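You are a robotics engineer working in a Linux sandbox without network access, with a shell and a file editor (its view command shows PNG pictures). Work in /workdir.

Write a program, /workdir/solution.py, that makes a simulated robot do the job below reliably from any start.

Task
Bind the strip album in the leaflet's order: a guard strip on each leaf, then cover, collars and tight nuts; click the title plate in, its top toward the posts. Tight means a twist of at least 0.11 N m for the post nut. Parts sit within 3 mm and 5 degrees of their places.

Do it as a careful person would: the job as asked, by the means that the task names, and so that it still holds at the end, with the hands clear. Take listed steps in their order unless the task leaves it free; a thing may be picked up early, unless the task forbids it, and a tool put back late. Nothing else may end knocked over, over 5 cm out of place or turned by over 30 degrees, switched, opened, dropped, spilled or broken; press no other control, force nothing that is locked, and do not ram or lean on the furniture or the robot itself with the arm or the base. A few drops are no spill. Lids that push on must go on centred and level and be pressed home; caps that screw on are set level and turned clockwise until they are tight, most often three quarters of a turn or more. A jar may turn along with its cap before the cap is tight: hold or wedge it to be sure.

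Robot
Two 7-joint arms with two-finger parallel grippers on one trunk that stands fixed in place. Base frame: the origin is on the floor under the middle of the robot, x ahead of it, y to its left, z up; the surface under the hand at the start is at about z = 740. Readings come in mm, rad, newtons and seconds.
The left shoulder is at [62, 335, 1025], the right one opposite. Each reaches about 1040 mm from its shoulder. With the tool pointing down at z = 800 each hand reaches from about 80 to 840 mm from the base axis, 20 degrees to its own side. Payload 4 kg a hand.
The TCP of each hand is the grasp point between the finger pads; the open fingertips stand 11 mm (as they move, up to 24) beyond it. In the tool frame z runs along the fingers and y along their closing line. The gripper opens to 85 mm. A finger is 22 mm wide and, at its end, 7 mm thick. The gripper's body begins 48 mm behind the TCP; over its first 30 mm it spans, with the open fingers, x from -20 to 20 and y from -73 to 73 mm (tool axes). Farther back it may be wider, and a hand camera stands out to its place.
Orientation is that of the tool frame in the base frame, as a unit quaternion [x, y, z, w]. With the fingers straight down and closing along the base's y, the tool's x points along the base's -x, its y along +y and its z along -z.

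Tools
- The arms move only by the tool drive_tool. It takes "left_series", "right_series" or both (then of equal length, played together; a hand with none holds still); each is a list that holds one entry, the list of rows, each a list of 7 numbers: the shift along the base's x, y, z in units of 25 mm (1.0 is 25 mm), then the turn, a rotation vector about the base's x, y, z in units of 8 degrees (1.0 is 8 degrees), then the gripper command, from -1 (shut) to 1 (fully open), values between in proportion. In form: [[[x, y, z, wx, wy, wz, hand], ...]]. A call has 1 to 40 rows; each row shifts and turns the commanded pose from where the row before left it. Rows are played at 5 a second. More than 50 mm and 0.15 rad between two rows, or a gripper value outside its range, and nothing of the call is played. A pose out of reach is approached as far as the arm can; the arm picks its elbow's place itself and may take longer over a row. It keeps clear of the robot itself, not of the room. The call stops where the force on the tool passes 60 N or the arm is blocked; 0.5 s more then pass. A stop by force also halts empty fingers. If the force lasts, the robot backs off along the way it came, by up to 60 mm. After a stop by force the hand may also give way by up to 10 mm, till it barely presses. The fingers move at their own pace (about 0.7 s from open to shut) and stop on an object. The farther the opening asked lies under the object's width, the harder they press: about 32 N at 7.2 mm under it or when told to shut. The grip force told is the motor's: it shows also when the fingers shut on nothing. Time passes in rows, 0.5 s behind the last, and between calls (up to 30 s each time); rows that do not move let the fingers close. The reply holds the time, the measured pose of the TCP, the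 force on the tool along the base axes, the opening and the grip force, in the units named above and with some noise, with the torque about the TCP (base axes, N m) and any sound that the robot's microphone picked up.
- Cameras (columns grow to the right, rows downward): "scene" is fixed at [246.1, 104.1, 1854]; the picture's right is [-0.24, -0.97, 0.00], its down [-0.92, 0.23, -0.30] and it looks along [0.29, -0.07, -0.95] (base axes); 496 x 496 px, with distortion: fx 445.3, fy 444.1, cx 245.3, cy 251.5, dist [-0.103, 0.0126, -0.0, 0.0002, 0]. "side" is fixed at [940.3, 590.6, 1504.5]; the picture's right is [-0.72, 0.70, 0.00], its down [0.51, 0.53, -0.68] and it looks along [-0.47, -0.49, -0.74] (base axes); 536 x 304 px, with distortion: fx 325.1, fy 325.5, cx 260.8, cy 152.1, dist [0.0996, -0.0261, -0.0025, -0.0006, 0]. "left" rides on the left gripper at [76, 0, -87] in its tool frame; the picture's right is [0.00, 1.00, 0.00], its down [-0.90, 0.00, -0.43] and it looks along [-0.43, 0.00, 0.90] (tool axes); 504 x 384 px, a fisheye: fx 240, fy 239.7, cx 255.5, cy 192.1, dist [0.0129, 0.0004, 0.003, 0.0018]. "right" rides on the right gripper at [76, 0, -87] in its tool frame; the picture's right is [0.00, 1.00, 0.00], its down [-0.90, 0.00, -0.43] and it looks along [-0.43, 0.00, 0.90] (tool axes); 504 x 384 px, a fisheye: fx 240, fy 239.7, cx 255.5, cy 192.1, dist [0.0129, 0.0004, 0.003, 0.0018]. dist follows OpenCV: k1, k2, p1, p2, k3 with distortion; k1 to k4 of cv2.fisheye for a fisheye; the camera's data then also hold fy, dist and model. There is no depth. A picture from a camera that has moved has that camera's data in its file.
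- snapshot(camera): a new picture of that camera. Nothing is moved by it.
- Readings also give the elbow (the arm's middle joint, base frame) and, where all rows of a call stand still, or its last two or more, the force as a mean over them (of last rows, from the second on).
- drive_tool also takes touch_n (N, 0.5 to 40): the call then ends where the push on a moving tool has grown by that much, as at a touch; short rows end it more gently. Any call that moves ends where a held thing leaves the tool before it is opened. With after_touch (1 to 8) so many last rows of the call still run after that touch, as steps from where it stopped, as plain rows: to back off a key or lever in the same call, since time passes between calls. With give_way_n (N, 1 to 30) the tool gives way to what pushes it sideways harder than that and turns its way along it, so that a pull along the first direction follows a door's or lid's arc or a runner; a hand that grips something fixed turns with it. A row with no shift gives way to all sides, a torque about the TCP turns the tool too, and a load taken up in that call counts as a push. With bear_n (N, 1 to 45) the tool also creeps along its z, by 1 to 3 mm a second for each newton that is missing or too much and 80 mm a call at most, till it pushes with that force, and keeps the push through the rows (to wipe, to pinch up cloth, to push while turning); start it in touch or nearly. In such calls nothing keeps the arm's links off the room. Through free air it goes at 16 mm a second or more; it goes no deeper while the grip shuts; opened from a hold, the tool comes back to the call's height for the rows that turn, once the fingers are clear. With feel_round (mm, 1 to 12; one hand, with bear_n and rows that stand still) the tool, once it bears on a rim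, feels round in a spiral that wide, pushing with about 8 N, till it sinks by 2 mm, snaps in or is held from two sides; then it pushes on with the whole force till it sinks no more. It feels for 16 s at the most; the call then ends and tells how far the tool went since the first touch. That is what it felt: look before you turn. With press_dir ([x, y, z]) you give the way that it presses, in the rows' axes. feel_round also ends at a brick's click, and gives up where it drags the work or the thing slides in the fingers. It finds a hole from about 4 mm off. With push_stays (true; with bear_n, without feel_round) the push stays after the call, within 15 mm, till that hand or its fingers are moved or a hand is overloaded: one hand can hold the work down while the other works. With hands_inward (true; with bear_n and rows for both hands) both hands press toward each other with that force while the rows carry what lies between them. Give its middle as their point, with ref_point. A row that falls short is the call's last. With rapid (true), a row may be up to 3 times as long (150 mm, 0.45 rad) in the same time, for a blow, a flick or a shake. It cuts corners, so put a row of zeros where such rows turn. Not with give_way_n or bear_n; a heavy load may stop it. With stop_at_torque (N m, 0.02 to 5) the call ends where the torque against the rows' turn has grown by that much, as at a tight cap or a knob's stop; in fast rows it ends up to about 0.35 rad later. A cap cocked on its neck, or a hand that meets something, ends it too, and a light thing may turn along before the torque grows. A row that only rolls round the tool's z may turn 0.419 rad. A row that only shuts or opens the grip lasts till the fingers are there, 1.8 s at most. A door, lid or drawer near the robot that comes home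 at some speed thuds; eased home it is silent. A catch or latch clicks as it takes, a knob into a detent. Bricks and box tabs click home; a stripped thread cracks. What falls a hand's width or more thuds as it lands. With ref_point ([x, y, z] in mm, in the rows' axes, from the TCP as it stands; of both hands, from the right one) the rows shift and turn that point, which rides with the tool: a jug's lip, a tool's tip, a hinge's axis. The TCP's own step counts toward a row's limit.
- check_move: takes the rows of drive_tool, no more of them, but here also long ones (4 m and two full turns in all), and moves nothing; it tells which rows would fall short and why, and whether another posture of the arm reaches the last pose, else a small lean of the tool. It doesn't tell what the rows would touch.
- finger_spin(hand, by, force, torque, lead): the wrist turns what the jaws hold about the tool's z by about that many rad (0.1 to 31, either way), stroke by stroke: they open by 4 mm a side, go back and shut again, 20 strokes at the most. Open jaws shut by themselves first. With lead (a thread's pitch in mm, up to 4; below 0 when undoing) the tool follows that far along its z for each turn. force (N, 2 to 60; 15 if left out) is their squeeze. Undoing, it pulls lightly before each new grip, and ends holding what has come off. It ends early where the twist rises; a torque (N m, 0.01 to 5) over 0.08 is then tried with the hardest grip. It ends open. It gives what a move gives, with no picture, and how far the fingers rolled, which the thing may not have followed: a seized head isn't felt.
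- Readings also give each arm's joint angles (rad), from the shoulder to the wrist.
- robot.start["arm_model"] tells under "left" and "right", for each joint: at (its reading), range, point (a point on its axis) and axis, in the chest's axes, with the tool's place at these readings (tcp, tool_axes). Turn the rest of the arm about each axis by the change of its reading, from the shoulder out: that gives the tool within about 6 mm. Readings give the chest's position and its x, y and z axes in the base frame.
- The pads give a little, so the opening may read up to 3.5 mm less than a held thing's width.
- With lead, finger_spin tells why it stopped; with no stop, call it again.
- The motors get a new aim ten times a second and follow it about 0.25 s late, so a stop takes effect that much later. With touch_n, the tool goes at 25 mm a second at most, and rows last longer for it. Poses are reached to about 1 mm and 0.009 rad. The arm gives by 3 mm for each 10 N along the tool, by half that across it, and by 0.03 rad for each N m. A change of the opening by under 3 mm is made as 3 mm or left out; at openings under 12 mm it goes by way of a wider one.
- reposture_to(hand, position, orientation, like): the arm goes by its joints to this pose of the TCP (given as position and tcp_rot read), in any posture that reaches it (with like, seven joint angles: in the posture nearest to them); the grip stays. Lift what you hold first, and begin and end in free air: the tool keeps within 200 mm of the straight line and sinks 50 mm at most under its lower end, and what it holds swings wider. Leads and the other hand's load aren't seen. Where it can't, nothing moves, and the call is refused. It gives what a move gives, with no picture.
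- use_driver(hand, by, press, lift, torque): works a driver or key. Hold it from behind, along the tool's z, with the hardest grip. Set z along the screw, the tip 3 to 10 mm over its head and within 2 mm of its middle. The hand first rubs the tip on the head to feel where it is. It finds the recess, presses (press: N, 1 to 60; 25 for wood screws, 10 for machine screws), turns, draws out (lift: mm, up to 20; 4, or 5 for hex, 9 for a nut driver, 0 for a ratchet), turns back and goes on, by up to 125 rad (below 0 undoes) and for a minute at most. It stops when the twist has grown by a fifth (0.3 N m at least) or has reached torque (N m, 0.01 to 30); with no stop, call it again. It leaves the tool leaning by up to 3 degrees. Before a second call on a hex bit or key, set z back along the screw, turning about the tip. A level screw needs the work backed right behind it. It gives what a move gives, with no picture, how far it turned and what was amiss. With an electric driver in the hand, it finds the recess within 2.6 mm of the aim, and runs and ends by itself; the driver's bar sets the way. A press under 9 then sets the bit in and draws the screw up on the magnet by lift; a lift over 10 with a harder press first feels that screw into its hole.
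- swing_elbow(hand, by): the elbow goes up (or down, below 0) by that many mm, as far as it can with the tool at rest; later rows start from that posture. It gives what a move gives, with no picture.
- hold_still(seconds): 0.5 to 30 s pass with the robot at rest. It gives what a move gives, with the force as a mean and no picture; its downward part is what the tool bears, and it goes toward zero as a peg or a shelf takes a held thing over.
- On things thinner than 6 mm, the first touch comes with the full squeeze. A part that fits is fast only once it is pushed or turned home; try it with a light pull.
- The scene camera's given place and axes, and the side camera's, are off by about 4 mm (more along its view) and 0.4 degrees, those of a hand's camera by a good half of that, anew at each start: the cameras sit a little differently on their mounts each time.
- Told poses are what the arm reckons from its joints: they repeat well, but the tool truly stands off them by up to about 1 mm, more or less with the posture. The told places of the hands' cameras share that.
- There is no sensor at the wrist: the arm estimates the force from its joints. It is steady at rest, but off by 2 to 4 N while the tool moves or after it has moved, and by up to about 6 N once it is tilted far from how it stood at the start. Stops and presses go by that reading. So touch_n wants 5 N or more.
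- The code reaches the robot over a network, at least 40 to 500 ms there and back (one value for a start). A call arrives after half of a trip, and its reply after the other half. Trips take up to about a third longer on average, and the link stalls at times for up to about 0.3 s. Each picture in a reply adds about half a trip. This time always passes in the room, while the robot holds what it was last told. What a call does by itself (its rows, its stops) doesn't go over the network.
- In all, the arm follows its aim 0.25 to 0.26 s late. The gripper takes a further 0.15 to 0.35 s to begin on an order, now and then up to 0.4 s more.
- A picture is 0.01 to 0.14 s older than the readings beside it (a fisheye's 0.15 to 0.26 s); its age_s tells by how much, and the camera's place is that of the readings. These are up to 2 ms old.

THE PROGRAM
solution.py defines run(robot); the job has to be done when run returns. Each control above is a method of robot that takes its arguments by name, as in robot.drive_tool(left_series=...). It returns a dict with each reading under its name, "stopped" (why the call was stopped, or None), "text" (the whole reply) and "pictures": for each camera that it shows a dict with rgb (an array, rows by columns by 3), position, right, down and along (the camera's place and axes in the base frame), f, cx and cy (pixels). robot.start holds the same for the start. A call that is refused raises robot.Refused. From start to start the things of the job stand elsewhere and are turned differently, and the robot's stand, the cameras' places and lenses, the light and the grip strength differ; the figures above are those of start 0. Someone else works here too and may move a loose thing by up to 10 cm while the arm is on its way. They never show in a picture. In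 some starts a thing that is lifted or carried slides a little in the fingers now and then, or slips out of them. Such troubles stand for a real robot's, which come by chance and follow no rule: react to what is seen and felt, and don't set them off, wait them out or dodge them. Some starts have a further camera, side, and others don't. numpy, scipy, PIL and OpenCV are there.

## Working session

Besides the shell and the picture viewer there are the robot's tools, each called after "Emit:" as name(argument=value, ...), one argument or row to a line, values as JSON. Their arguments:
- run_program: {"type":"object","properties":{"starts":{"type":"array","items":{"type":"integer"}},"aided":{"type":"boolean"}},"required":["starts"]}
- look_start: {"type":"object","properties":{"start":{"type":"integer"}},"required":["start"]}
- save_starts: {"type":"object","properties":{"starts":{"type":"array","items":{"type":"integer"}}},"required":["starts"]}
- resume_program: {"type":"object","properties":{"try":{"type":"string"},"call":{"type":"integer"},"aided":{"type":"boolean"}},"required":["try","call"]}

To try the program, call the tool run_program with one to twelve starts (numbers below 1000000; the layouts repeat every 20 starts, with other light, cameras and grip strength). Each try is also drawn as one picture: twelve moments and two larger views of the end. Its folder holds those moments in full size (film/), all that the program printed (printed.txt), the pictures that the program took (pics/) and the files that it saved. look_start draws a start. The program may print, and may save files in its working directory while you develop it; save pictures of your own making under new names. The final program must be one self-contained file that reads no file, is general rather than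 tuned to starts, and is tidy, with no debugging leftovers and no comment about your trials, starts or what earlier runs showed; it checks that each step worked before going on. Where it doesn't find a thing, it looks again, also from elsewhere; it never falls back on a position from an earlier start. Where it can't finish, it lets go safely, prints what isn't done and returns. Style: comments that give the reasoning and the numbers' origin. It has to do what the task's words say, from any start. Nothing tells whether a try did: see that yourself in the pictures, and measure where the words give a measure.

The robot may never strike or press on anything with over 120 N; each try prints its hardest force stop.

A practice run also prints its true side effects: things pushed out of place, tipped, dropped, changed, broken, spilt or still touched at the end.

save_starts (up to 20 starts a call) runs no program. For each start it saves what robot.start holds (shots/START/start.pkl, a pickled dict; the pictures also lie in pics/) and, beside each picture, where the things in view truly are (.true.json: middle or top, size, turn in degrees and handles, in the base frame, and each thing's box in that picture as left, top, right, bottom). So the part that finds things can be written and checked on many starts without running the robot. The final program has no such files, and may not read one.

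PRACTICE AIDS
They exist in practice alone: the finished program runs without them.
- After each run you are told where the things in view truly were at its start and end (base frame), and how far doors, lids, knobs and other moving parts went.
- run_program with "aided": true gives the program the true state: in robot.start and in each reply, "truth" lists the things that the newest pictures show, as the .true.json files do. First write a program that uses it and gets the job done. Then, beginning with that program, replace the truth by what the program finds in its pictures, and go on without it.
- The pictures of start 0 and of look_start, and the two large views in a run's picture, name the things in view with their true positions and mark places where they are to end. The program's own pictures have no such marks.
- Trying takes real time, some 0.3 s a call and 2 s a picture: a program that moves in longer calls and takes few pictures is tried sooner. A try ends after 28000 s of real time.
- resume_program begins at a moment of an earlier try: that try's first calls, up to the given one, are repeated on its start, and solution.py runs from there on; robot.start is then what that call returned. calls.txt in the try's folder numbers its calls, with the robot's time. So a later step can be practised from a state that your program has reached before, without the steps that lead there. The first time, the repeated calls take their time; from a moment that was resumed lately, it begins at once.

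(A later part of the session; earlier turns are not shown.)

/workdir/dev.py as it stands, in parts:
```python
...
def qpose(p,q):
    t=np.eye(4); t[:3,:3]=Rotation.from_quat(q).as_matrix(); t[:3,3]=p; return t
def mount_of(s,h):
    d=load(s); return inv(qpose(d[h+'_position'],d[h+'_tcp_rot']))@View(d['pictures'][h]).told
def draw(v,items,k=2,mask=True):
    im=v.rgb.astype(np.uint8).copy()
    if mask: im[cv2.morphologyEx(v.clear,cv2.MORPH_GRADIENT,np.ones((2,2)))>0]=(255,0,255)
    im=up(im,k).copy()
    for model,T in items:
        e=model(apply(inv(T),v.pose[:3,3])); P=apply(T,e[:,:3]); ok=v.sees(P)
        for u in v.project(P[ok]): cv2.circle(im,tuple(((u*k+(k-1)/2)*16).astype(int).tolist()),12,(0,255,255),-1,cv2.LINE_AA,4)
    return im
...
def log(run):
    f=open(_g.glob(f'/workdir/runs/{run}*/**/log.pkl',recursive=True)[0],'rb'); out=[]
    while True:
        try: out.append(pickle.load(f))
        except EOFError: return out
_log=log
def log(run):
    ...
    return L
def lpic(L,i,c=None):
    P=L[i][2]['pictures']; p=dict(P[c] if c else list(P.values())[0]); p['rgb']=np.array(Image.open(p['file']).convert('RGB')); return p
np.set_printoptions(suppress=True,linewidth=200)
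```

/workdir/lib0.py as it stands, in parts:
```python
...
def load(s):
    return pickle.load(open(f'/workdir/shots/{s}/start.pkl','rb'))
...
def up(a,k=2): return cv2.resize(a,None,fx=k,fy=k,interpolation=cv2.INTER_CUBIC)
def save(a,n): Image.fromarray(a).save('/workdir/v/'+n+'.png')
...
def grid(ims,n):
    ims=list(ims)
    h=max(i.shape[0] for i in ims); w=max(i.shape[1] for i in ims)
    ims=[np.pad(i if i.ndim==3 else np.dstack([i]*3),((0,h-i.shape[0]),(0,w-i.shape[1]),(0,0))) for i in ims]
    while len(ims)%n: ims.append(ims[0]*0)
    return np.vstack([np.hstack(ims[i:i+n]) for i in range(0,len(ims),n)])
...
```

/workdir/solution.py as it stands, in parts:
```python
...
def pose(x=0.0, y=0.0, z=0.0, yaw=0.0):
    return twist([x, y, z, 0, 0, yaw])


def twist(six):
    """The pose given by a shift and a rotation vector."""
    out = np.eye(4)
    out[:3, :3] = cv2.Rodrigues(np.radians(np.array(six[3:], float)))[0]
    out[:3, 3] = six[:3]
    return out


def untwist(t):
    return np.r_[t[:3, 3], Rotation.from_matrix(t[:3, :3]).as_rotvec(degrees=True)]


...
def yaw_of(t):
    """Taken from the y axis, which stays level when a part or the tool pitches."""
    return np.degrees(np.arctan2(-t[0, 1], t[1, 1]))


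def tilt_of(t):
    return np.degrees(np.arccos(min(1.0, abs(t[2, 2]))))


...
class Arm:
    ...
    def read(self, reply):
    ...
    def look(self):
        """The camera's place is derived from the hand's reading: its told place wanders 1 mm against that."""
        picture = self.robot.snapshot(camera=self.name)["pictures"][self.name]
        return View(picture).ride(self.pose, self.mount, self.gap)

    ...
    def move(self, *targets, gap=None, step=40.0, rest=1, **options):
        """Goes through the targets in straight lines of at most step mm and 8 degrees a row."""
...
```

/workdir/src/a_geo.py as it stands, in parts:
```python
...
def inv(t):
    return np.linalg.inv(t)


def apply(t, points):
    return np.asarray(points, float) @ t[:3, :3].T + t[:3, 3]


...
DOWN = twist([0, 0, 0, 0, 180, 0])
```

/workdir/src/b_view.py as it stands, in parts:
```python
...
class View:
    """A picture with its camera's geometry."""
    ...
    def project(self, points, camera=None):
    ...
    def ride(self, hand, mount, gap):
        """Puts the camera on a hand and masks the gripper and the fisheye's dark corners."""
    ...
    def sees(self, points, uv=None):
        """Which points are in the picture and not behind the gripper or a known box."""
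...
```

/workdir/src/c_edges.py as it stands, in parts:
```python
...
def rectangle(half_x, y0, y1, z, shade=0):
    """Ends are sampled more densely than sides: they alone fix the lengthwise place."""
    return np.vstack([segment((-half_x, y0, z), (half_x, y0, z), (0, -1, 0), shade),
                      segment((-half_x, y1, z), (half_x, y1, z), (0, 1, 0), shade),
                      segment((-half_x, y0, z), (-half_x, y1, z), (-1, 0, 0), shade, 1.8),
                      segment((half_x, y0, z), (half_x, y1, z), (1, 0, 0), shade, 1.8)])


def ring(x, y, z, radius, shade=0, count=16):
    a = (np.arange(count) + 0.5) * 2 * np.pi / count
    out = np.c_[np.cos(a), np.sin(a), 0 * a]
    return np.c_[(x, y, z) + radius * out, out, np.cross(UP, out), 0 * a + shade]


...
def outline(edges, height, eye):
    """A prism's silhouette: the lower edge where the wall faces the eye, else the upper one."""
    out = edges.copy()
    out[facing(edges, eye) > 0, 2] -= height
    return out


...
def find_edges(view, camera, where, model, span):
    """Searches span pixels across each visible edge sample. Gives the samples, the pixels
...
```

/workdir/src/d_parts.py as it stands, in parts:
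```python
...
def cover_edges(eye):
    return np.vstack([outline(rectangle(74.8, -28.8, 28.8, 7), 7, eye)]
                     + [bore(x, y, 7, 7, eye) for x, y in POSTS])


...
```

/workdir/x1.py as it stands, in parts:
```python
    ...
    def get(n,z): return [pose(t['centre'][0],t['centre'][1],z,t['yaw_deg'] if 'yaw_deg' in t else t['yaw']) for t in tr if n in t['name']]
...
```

View /workdir/v/a.png

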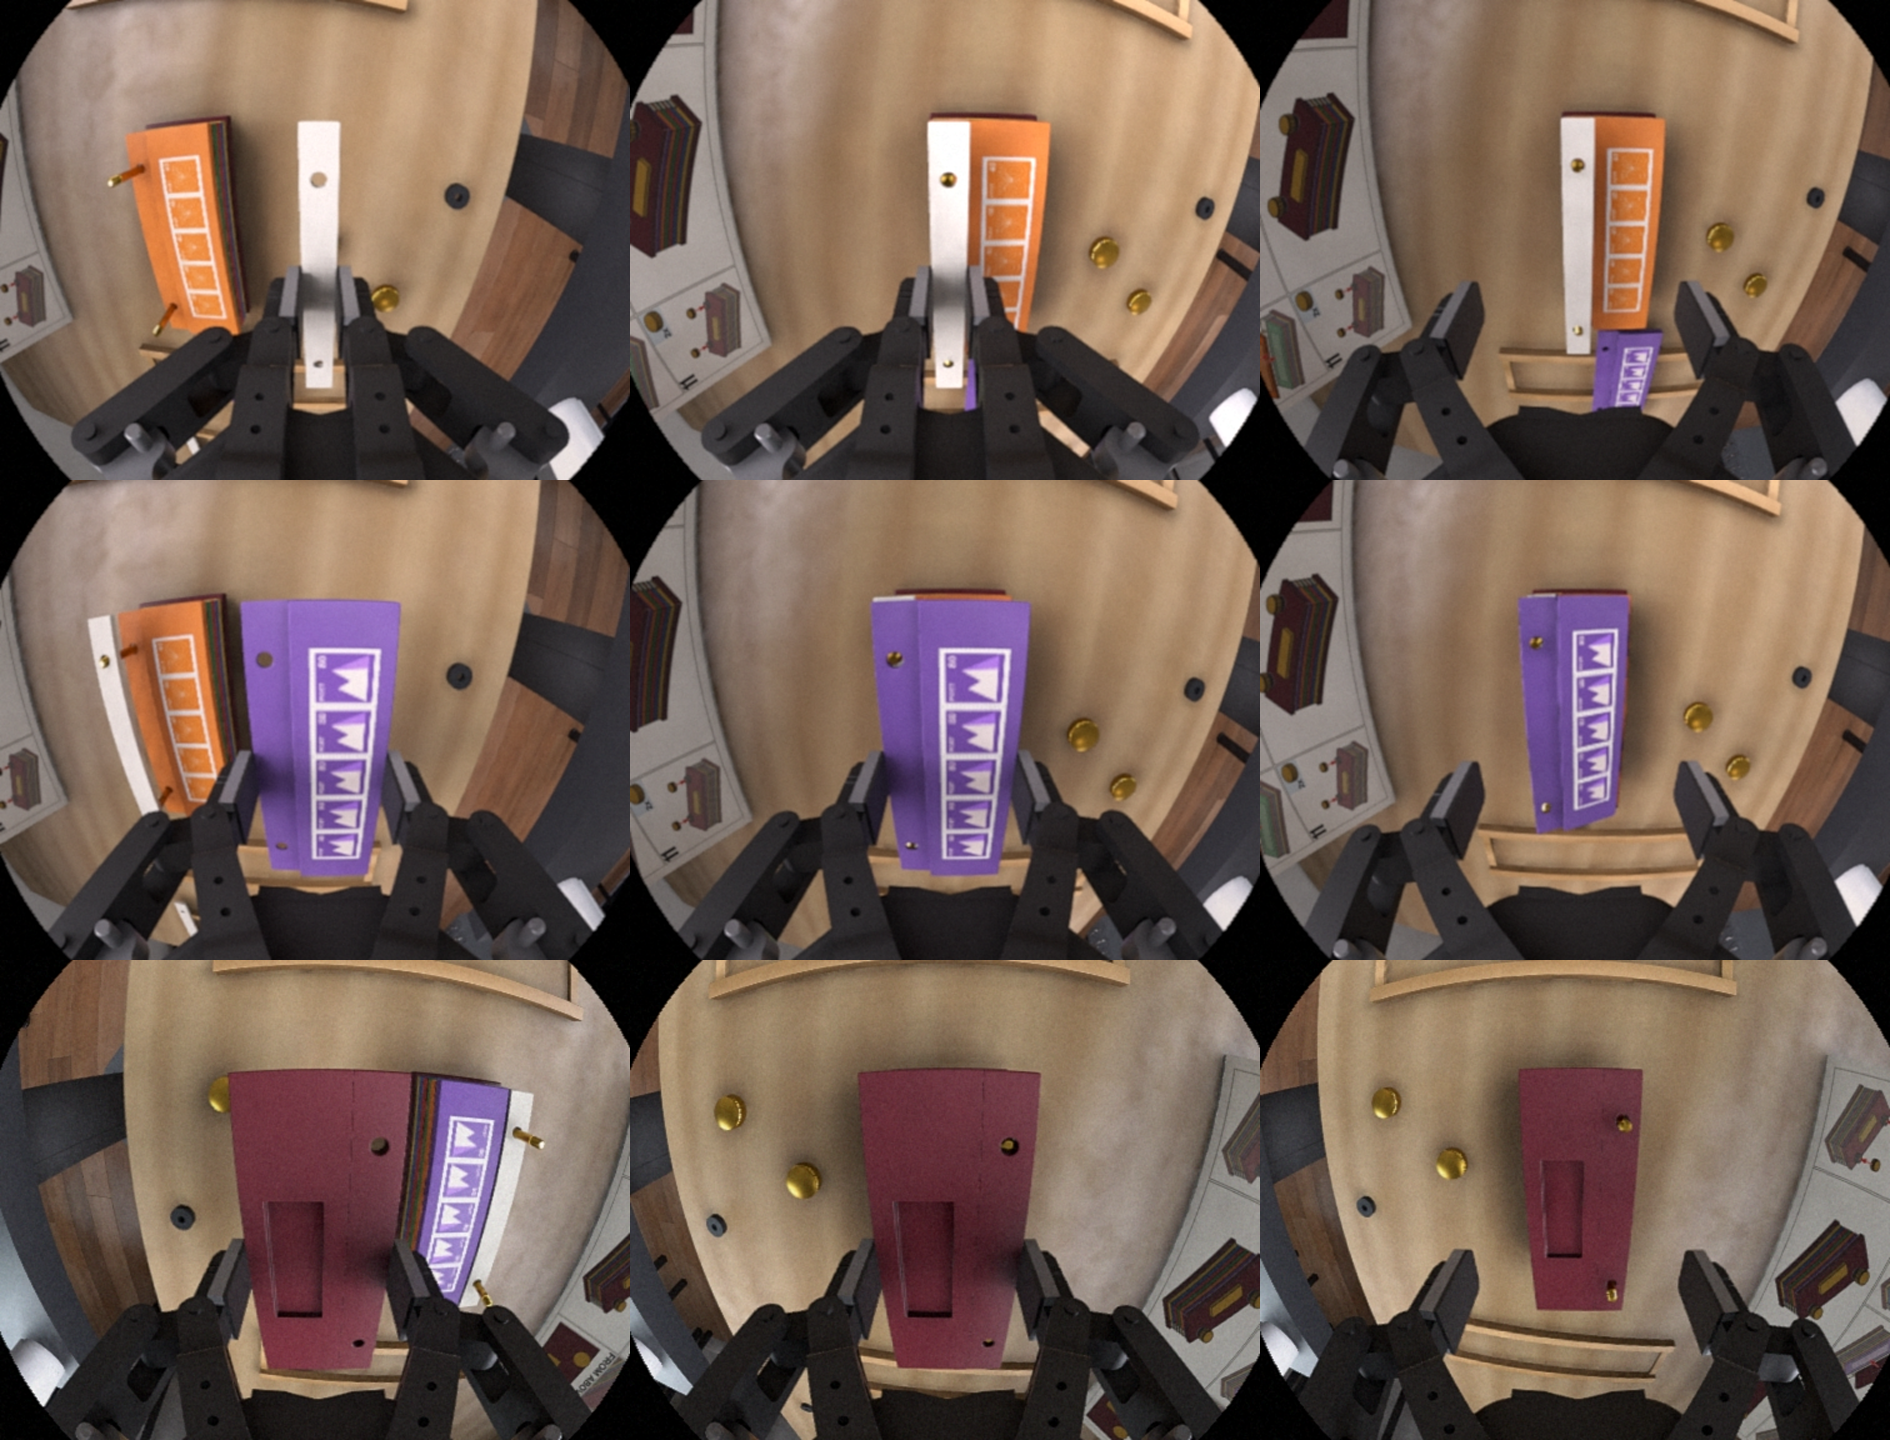

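```bash
cd /workdir && cat > src/z_dev.py <<'EOF'


import pickle as _pk, glob as _gl, os as _os
from PIL import Image as _Im
REPLAY=None
def _load(run):
    d=_gl.glob(f'/workdir/runs/{run}*')[0]; f=open(d+'/log.pkl','rb'); L=[]
    while True:
        try: L.append(_pk.load(f))
        except Exception: break
    return L
def _full(rep):
    rep=dict(rep); rep['pictures']={c:dict(p,rgb=cv2.imdecode(p['png'],1)) for c,p in rep['pictures'].items()}; return rep
class _Rec:
    def __init__(s, r):
        s._r=r; s.old=_load(REPLAY[0])[:REPLAY[1]+1] if REPLAY else []
        s.start=_full(s.old[0][2]) if s.old else r.start
        s.Refused=r.Refused; s.n=0; s.f=open('log.pkl','wb'); s._put('start',{},s.start)
    def _put(s,name,kw,rep):
        d={k:v for k,v in rep.items() if k!='pictures'}
        d['pictures']={c:dict({k:v for k,v in p.items() if k!='rgb'},png=cv2.imencode('.png',np.asarray(p['rgb'],np.uint8))[1]) for c,p in (rep.get('pictures') or {}).items()}
        _pk.dump((name,kw,d),s.f); s.f.flush()
    def __getattr__(s,name):
        def g(**kw):
            if s.n+1<len(s.old):
                assert s.old[s.n+1][0]==name,(s.n+1,name,s.old[s.n+1][0]); rep=_full(s.old[s.n+1][2])
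            else: rep=getattr(s._r,name)(**kw)
            s.n+=1; s._put(name,kw,rep); s.last=rep; return rep
        return g
def fmt(T): return '[%.2f %.2f %.2f yaw %.2f tilt %.2f]'%(*T[:3,3],yaw_of(T),tilt_of(T))
def six(T): return str(untwist(T).round(2).tolist())
def extra(t): return ' | '.join(l for l in t.split('\n') if not l.startswith(('left','right','chest','clock')))
_run=run
def run(robot):
    global R
    R=_Rec(robot); _run(R)
EOF
python - <<'EOF'
from dev import *
L=log('007')
f=open('/tmp/log.pkl','wb')
for n,kw,r in L:
    for c,p in r['pictures'].items():
        p['png']=cv2.imencode('.png',np.array(Image.open(p['file']).convert('RGB')))[1]
    pickle.dump((n,kw,r),f)
f.close()
s=open('dev.py').read()
s=s[:s.index('_log=log')]+'''def lpic(L,i,c=None):
    P=L[i][2]['pictures']; p=dict(P[c] if c else list(P.values())[0]); p['rgb']=cv2.imdecode(p['png'],1); return p
np.set_printoptions(suppress=True,linewidth=200)
'''
open('dev.py','w').write(s)
EOF
cp /tmp/log.pkl runs/007_start13/log.pkl; ls -la runs/007_start13/log.pkl; df -h /workdir /tmp
cp x1.py x2.py; cat >> x2.py <<'EOF'
    print('=====')
    a=Rr
    print('mount',six(a.mount))
    a.move(pose(490,50,860,-180),pose(490,50,800,-180)); a.look()
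    a.move(pose(450,50,775,-180)); a.look()
    a.move(pose(490,50,775,-180)); a.look()
    a.move(pose(490,50,800,-180),pose(490,40,800,90),pose(490,40,775,90)); a.look()
    a.move(pose(490,10,765,90)@twist([0,0,0,0,-25,0])); a.look()
    a.move(pose(409,-3,800,90),pose(409,-3,770,90)); a.look()
    a.move(pose(409,-3,860,90),pose(570,-40,860,90),pose(570,-40,820,90)@twist([0,0,0,0,-25,0])); a.look()
    a.move(pose(570,-40,860,90),pose(626,-352,860,-93),pose(626,-352,790,-93)); a.look()
    a.move(pose(626,-410,780,-93)); a.look()
    a.move(pose(626,-352,790,-183)); a.look()
    a.move(pose(570,-349,780,-183)); a.look()
    a.move(pose(626,-352,790,87)); a.look()
    a.move(pose(626,-352,790,0)); a.look()
EOF
cat src/[a-e]_*.py x2.py src/z_dev.py | sed "s/^REPLAY=None/REPLAY=('007',246)/" > solution.py
```

```text
-rw-r--r-- 1 agent agent 23757739 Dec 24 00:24 runs/007_start13/log.pkl
Filesystem      Size  Used Avail Use% Mounted on
/dev/vda        252G  1.6G   80G   2% /
/dev/vda        252G  1.6G   80G   2% /
```

Emit:
resume_program(
  try="007_start13",
  call=246,
  aided=true,
)

```text
start 13: the program ran to its end; ended at 431 s after 26 calls; force stops 0; side effects: none; picture: runs/008_start13/film.png
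truly, at the start (base frame, mm): album back board middle [589.0, 38.0, 773.0], turned -83.0 degrees; yellow album leaf middle [672.0, -163.0, 753.0], turned -93.0 degrees; guard strip middle [421.0, 377.0, 752.0], turned -90.0 degrees; blue album leaf middle [460.0, 198.0, 753.0], turned -85.0 degrees; guard strip middle [466.0, 376.0, 752.0], turned -90.0 degrees; red album leaf middle [585.0, -159.0, 753.0], turned -93.0 degrees; guard strip middle [511.0, 376.0, 752.0], turned -90.0 degrees; green album leaf middle [634.0, 213.0, 753.0], turned -85.0 degrees; guard strip middle [556.0, 376.0, 752.0], turned -90.0 degrees; orange album leaf middle [498.0, -155.0, 753.0], turned -93.0 degrees; guard strip middle [601.0, 376.0, 752.0], turned -90.0 degrees; purple album leaf middle [547.0, 205.0, 753.0], turned -85.0 degrees; guard strip middle [646.0, 376.0, 752.0], turned -90.0 degrees; album cover middle [711.0, -356.0, 753.0], turned -93.0 degrees; post collar middle [409.0, -3.0, 743.0], turned -115.0 degrees; post collar middle [428.0, -293.0, 743.0], turned -72.0 degrees
truly, at the end (base frame, mm): album back board middle [587.0, 38.0, 773.0], turned -84.0 degrees; yellow album leaf middle [588.0, 39.0, 751.0], turned -84.0 degrees; guard strip middle [607.0, 41.0, 752.0], turned -84.0 degrees; blue album leaf middle [587.0, 39.0, 757.0], turned -84.0 degrees; guard strip middle [607.0, 41.0, 758.0], turned -84.0 degrees; red album leaf middle [587.0, 38.0, 763.0], turned -84.0 degrees; guard strip middle [607.0, 41.0, 764.0], turned -84.0 degrees; green album leaf middle [587.0, 38.0, 769.0], turned -84.0 degrees; guard strip middle [607.0, 41.0, 770.0], turned -84.0 degrees; orange album leaf middle [587.0, 38.0, 775.0], turned -84.0 degrees; guard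 strip middle [607.0, 40.0, 776.0], turned -84.0 degrees; purple album leaf middle [588.0, 39.0, 781.0], turned -84.0 degrees; guard strip middle [607.0, 41.0, 782.0], turned -84.0 degrees; album cover middle [588.0, 39.0, 788.0], turned -84.0 degrees; post collar middle [409.0, -3.0, 743.0], turned -115.0 degrees; post collar middle [428.0, -293.0, 743.0], turned -72.0 degrees
, -0.26] 0.02
195 purple seen 0.75 [547.05 205.20 749.90 yaw -84.91 tilt 0.14] 0.99
gap 55.9 [1.5 0.2 0.4]
201 held [0.44, 0.33, 0.13, -0.71, 0.03, 0.02] 0.98 264
board [-0.06, 0.22, -0.0, 0.0, 0.0, 0.04] 0.8 100
over [0.54, 0.13, 0.04, -0.12, 0.04, 0.16] [-1.   1.1  0.4]
203 held [-0.12, -0.04, -0.2, -0.02, -0.01, 0.06] 0.99
in [0.32, -0.07, 1.43, -0.2, -0.04, 0.16] [-0.2  1.4  3.4]
205 held [-0.16, -0.07, -0.29, -0.39, 0.01, 0.04] 0.94
down [0.16, -0.56, 20.94, -0.12, 0.04, 0.16] [0.3 1.2 1.8] stopped in row 2 (left hand): the force on the tool changed by as much as was asked; the commanded pose now lies on the row's line, as far along as the tool got
right_elbow: [137.0, -336.2, 1437.9] | left joints allow a turn about the tool's z of: [2.618, -4.538] | chest position: [-0.1, 0.0, 1024.9] | chest axes: [[1.0, 0.0, 0.0], [0.0, 1.0, 0.0], [0.0, 0.0, 1.0]]
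210 seated [0.74, 1.73, -0.21, 2.64, 3.77, -0.44] 0.44
212 strip seen 0.9 [646.26 375.33 749.52 yaw -90.17 tilt 0.15] 0.97
gap 14.8 [-0.5  0.   0.4]
218 held [0.26, -0.19, 0.25, 0.19, -0.16, 0.07] 0.97 122
board [0.19, 0.12, -0.03, 0.0, 0.0, -0.12] 0.78 117
over [0.09, 0.05, -0.23, -0.21, -0.02, -0.15] [-0.7  1.2 -0.3]
220 held [-0.25, -0.05, -0.23, 0.17, 0.06, -0.01] 0.94
in [0.26, -0.27, 0.17, 0.28, -0.05, -0.15] [-0.3  1.   0.6]
222 held [-0.17, -0.02, -0.36, -0.01, 0.08, 0.01] 0.95
down [0.38, 0.02, -0.17, 0.28, -0.05, -0.15] [0.  1.6 0.8] None
right_elbow: [137.0, -336.2, 1437.9] | left joints allow a turn about the tool's z of: [2.443, -4.538] | chest position: [-0.1, 0.0, 1024.9] | chest axes: [[1.0, 0.0, 0.0], [0.0, 1.0, 0.0], [0.0, 0.0, 1.0]]
227 seated [0.19, 0.05, 1.19, -0.1, -0.69, 0.32] 0.88
230 cover seen 0.73 [711.44 -355.96 750.04 yaw -92.78 tilt 0.08] 0.93
gap 58.1 [ 0.  -0.1 -0.1]
236 held [0.24, 0.4, 0.34, -0.07, -0.1, 0.05] 0.97 163
board [-0.6, -0.39, -0.0, 0.0, 0.0, -0.05] 0.92 59
over [0.25, 0.31, 0.67, 0.03, 0.05, -0.21] [-0.3  0.  -0.5]
238 held [-0.45, -0.07, 0.13, 0.29, -0.18, 0.04] 0.86
in [-0.25, 0.36, 0.17, 0.03, 0.05, -0.21] [-0.3 -0.5 -0.3]
240 held [-0.35, -0.06, 0.15, 0.67, -0.14, 0.03] 0.85
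down [-0.77, 1.12, 0.58, 0.03, 0.05, -0.21] [-1.   0.2  0.9] None
ight_elbow: [360.9, -135.0, 1245.2] | right joints allow a turn about the tool's z of: [4.538, -2.269] | chest position: [-0.1, 0.0, 1024.9] | chest axes: [[1.0, 0.0, 0.0], [0.0, 1.0, 0.0], [0.0, 0.0, 1.0]]
245 seated [-0.45, 1.18, -0.05, 0.65, -0.36, 0.06] 0.94
=====
mount [-75.59, 0.02, 83.13, 113.14, 113.17, 25.81]
```

```bash
cd /workdir && cat >> dev.py <<'EOF'
def lview(L,i,mount):
    c,=L[i][2]['pictures']; j=i
    while c+'_position' not in L[j][2]: j-=1
    r=L[j][2]; return View(lpic(L,i)).ride(qpose(r[c+'_position'],r[c+'_tcp_rot'])@DOWN,mount,r[c+'_finger_gap'])
def crop(v,P,h=40,k=5,im=None):
    u=v.project(np.array(P,float)).round().astype(int); a=np.pad(v.rgb.astype(np.uint8),((h,h),(h,h),(0,0)))
    return up(a[u[1]:u[1]+2*h,u[0]:u[0]+2*h],k)
def dcrop(v,items,P,h=40,k=5):
    u=v.project(np.array(P,float)).round().astype(int).clip(0,[503,383])*k; a=np.pad(draw(v,items,k),((h*k,h*k),(h*k,h*k),(0,0)))
    return a[u[1]:u[1]+2*h*k,u[0]:u[0]+2*h*k]
EOF
python - <<'EOF'
from dev import *
L=log('008'); M=twist([-75.59, 0.02, 83.13, 113.14, 113.17, 25.81])
V={i:lview(L,i,M) for i in range(248,273,2)}
ims=[crop(V[i],(490,50,745),36) for i in (248,250,252,254,256)]+[crop(V[258],(409,-3,745),36),crop(V[260],(612,-9,800),36),crop(V[260],(602,90,800),36)]
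save(grid(ims,4),'a')
save(grid([crop(V[i],(626,-352,759),75,3.6) for i in range(262,273,2)],3),'b')
EOF
```

```text
(no output)
```

View /workdir/v/a.png

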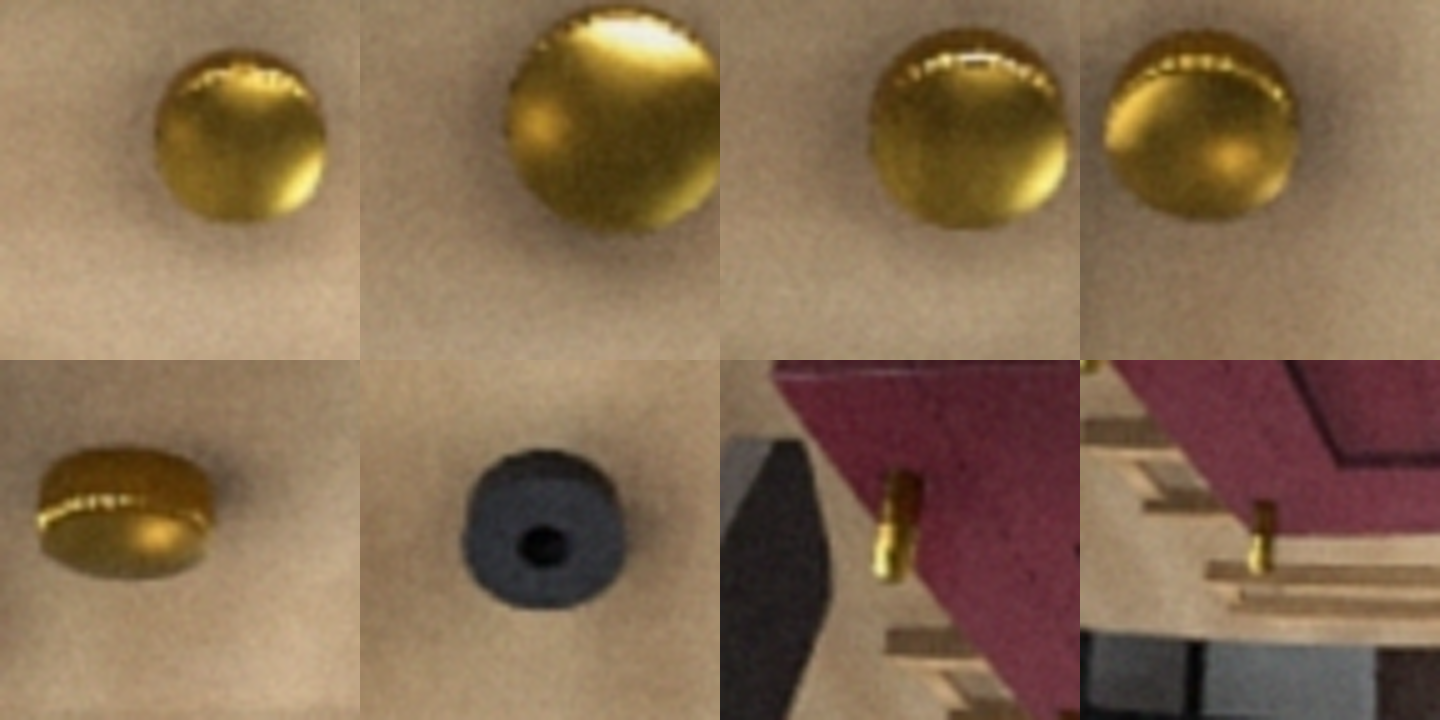

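View /workdir/v/b.png

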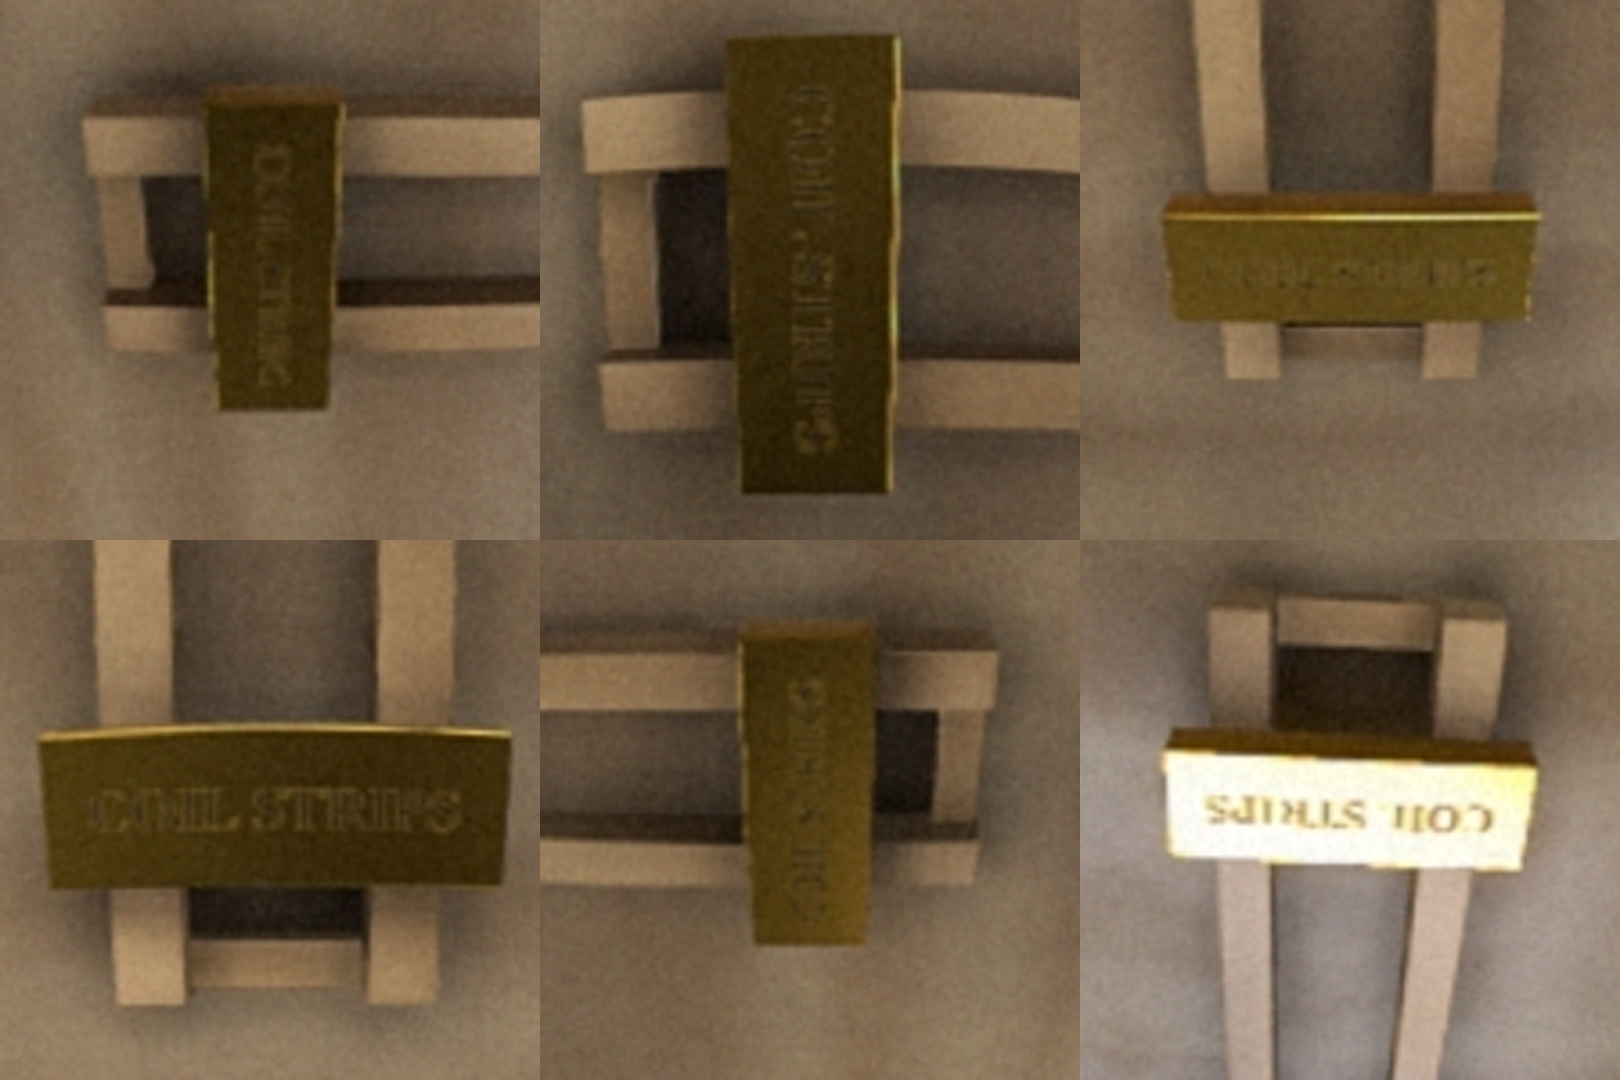

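```bash
cd /workdir && cat > t2.py <<'EOF'
from dev import *
from scipy.optimize import least_squares
L=log('008'); M=twist([-75.59, 0.02, 83.13, 113.14, 113.17, 25.81])
V={i:lview(L,i,M) for i in list(range(248,273,2))+[230,236,238,245]}
def shapefit(views,mk,p0,T,free=(0,1,5)):
    p=np.array(p0,float); n=len(p); x=np.r_[p,np.zeros(len(free)*len(views)),0]
    def P(x,k):
        s=np.zeros(6); s[list(free)]=x[n+k*len(free):n+(k+1)*len(free)]; return T@twist(s)
    for span in (5,4,3,2,1.5,1.5):
        F=[]
        for k,v in enumerate(views):
            eye=apply(inv(P(x,k)),v.pose[:3,3]); e=mk(x[:n])(eye); vis=v.sees(apply(P(x,k),e[:,:3]))
            J=[(mk(x[:n]+1e-5*np.eye(n)[i])(eye)[vis,:3]-e[vis,:3])*1e5 for i in range(n)]
            F.append((find_edges(v,v.pose,P(x,k),mk(x[:n]),span),np.array(J)))
        x0=x.copy()
        def res(x): return np.concatenate([(((v.project(apply(P(x,k),f[0]+np.tensordot(x[:n]-x0[:n],J,1)))-f[1])*f[2]).sum(1)-x[-1]*f[3])[f[4]] for k,(v,(f,J)) in enumerate(zip(views,F))]+[(x[:n]-p)*.05,x[-1:]*5])
        x=least_squares(res,x,loss='cauchy',f_scale=.3*span).x
    print(x[:n].round(2),'bloom',x[-1].round(2),'rms',np.median(abs(res(x))).round(2)); 
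    for k in range(len(views)): print('  ',fmt(P(x,k)))
    return mk(x[:n]),[P(x,k) for k in range(len(views))]
ims=[]
vs=[V[i] for i in (248,250,252,254,256)]
m,Ts=shapefit(vs,lambda p:lambda e:outline(ring(0,0,p[1],p[0],0,40),p[1],e),[11,10],pose(490,42,740),(0,1))
ims+=[dcrop(v,[(m,T)],T[:3,3],36) for v,T in zip(vs,Ts)]
vs=[V[i] for i in (258,254,245,250)]
m,Ts=shapefit(vs,lambda p:lambda e:outline(ring(0,0,6,p[0],0,40),6,e),[9],pose(409,-3,740),(0,1))
ims+=[dcrop(v,[(m,T)],T[:3,3],36) for v,T in zip(vs,Ts)][:1]
vs=[V[i] for i in range(262,273,2)]
m,Ts=shapefit(vs,lambda p:lambda e:outline(rectangle(p[0],-p[1],p[1],p[2]),p[2],e),[29,10,9],pose(626,-352,750,-93))
ims+=[dcrop(v,[(m,T)],T[:3,3],72,2.5 and 3) for v,T in zip(vs,Ts)][:4]
vs=[V[i] for i in (245,260)]
m,Ts=shapefit(vs,lambda p:lambda e:np.vstack([cover_edges(e),rectangle(p[0],p[1],p[2],7)]),[29.7,-19.6,1.6],pose(588,39,784,-84),(0,1,2,5))
ims+=[dcrop(v,[(m,T)],T[:3,3],72,3) for v,T in zip(vs,Ts)]
save(grid(ims,4),'a')
EOF
python t2.py
```

```text
[10.61  7.79] bloom -0.56 rms 0.32
   [491.65 43.25 740.00 yaw -0.00 tilt 0.00]
   [490.15 42.70 740.00 yaw -0.00 tilt 0.00]
   [491.70 42.85 740.00 yaw -0.00 tilt 0.00]
   [490.59 42.84 740.00 yaw -0.00 tilt 0.00]
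   [497.13 44.85 740.00 yaw -0.00 tilt 0.00]
[8.98] bloom 0.2 rms 0.1
   [408.66 -2.99 740.00 yaw -0.00 tilt 0.00]
   [408.23 -2.53 740.00 yaw -0.00 tilt 0.00]
   [409.41 -2.23 740.00 yaw -0.00 tilt 0.00]
   [408.01 -2.77 740.00 yaw -0.00 tilt 0.00]
[28.65  9.53  9.18] bloom 0.16 rms 0.23
   [625.93 -352.73 750.00 yaw -92.35 tilt 0.00]
   [625.99 -352.25 750.00 yaw -92.64 tilt 0.00]
   [625.63 -351.87 750.00 yaw -92.81 tilt 0.00]
   [625.63 -352.43 750.00 yaw -93.14 tilt 0.00]
   [626.12 -351.77 750.00 yaw -92.88 tilt 0.00]
   [626.43 -352.40 750.00 yaw -92.95 tilt 0.00]
[ 29.6  -19.03   1.68] bloom 0.1 rms 0.18
   [587.55 38.94 784.45 yaw -84.00 tilt 0.00]
   [587.48 38.91 784.33 yaw -83.70 tilt 0.00]
```

View /workdir/v/a.png

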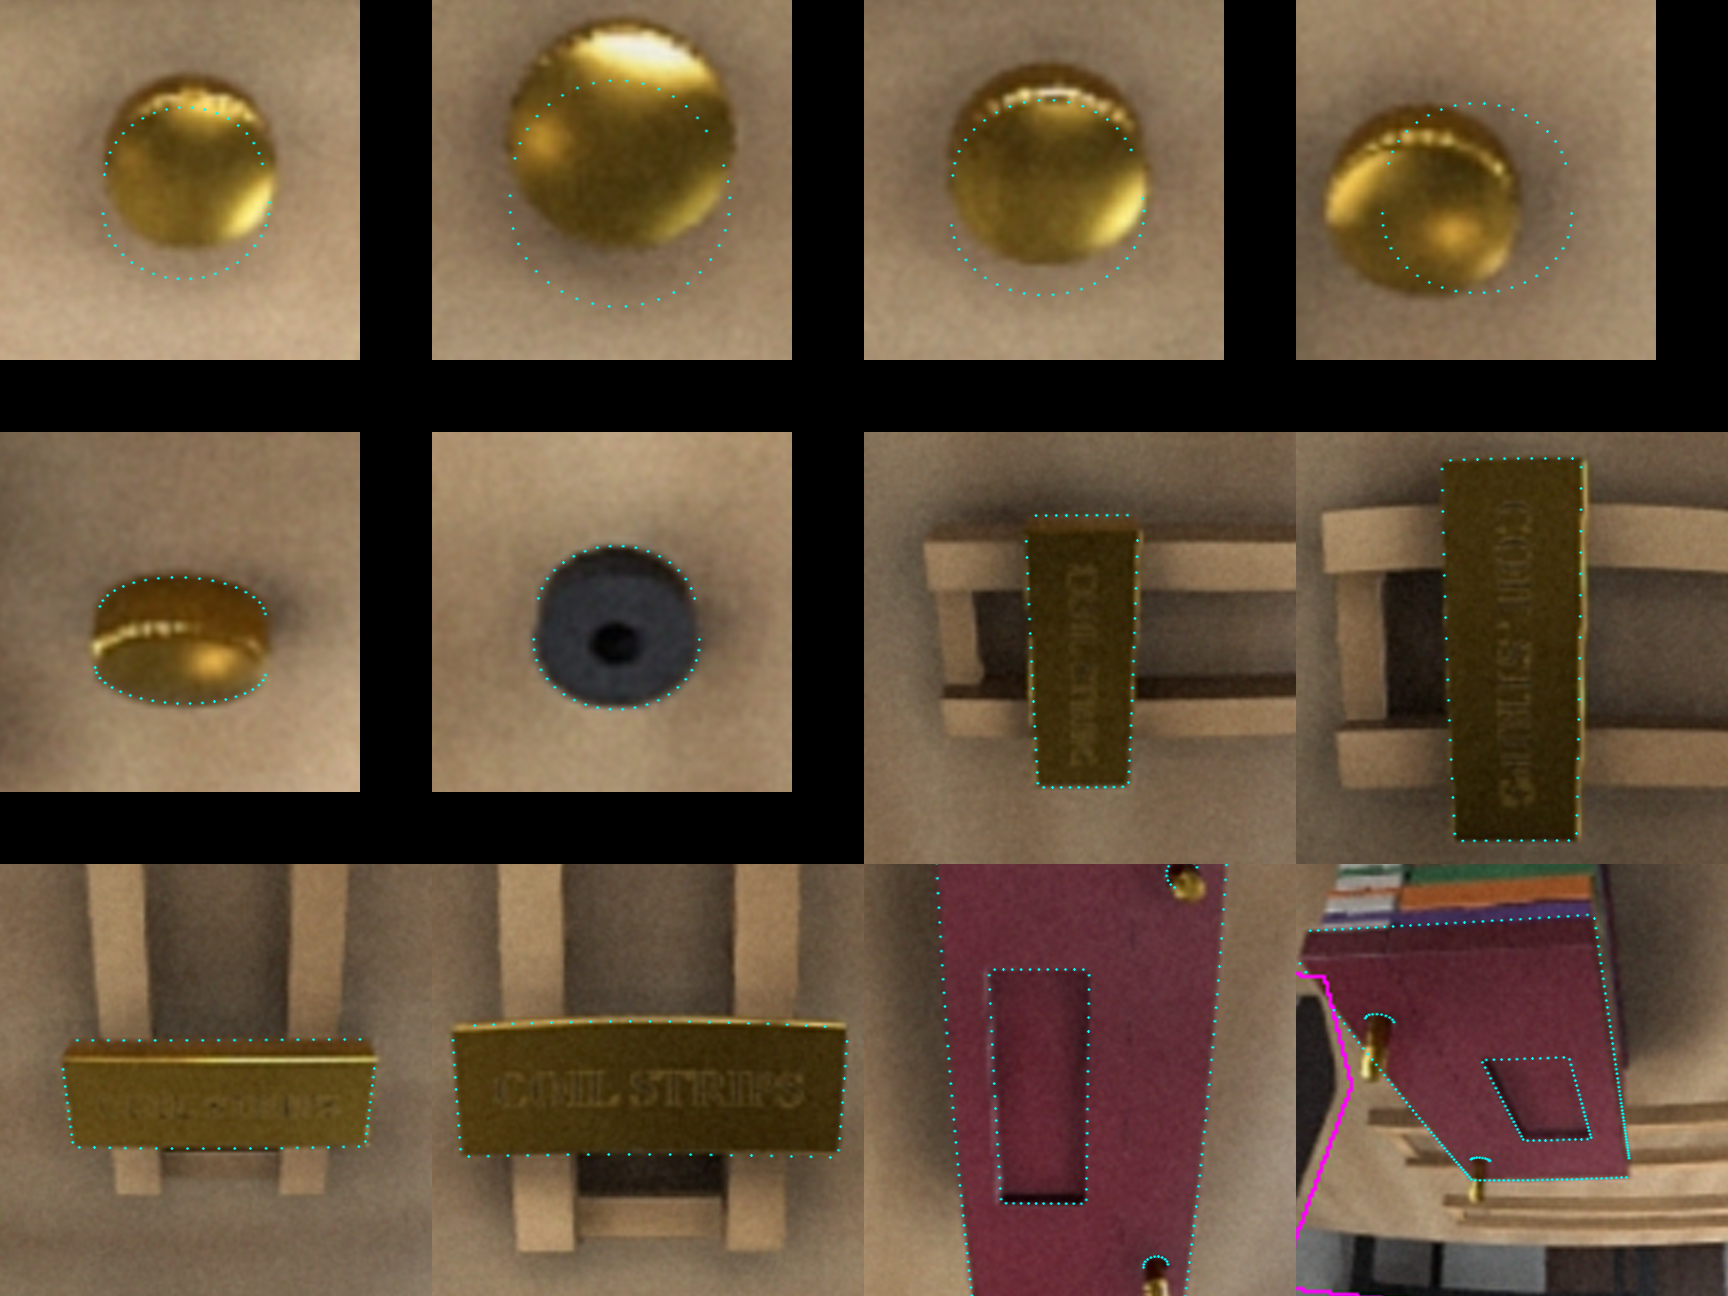

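```bash
cd /workdir && sed -i 's/outline(ring(0,0,p\[1\],p\[0\],0,40),p\[1\],e),\[11,10\],pose(490,42,740)/outline(ring(0,0,p[1],p[0],0,40),p[1],e),[11,9],pose(496.5,44,740)/; s/p\[2\]),p\[2\],e),\[29,10,9\]/p[2]),p[3],e),[29,10,9,8]/' t2.py && python t2.py
```

```text
[10.12  8.53] bloom -0.49 rms 0.25
   [495.68 42.27 740.00 yaw -0.00 tilt 0.00]
   [495.90 42.22 740.00 yaw -0.00 tilt 0.00]
   [496.20 42.39 740.00 yaw -0.00 tilt 0.00]
   [496.23 43.12 740.00 yaw -0.00 tilt 0.00]
   [497.14 43.96 740.00 yaw -0.00 tilt 0.00]
[8.98] bloom 0.2 rms 0.1
   [408.66 -2.99 740.00 yaw -0.00 tilt 0.00]
   [408.23 -2.53 740.00 yaw -0.00 tilt 0.00]
   [409.41 -2.23 740.00 yaw -0.00 tilt 0.00]
   [408.01 -2.77 740.00 yaw -0.00 tilt 0.00]
[27.6   9.23 13.15  8.86] bloom 0.25 rms 0.22
   [626.00 -350.16 750.00 yaw -92.36 tilt 0.00]
   [626.14 -351.62 750.00 yaw -92.66 tilt 0.00]
   [628.31 -352.00 750.00 yaw -92.81 tilt 0.00]
   [626.35 -352.46 750.00 yaw -93.22 tilt 0.00]
   [626.04 -354.29 750.00 yaw -92.88 tilt 0.00]
   [623.71 -352.37 750.00 yaw -92.96 tilt 0.00]
[ 29.6  -19.03   1.68] bloom 0.1 rms 0.18
   [587.55 38.94 784.45 yaw -84.00 tilt 0.00]
   [587.48 38.91 784.33 yaw -83.70 tilt 0.00]
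```

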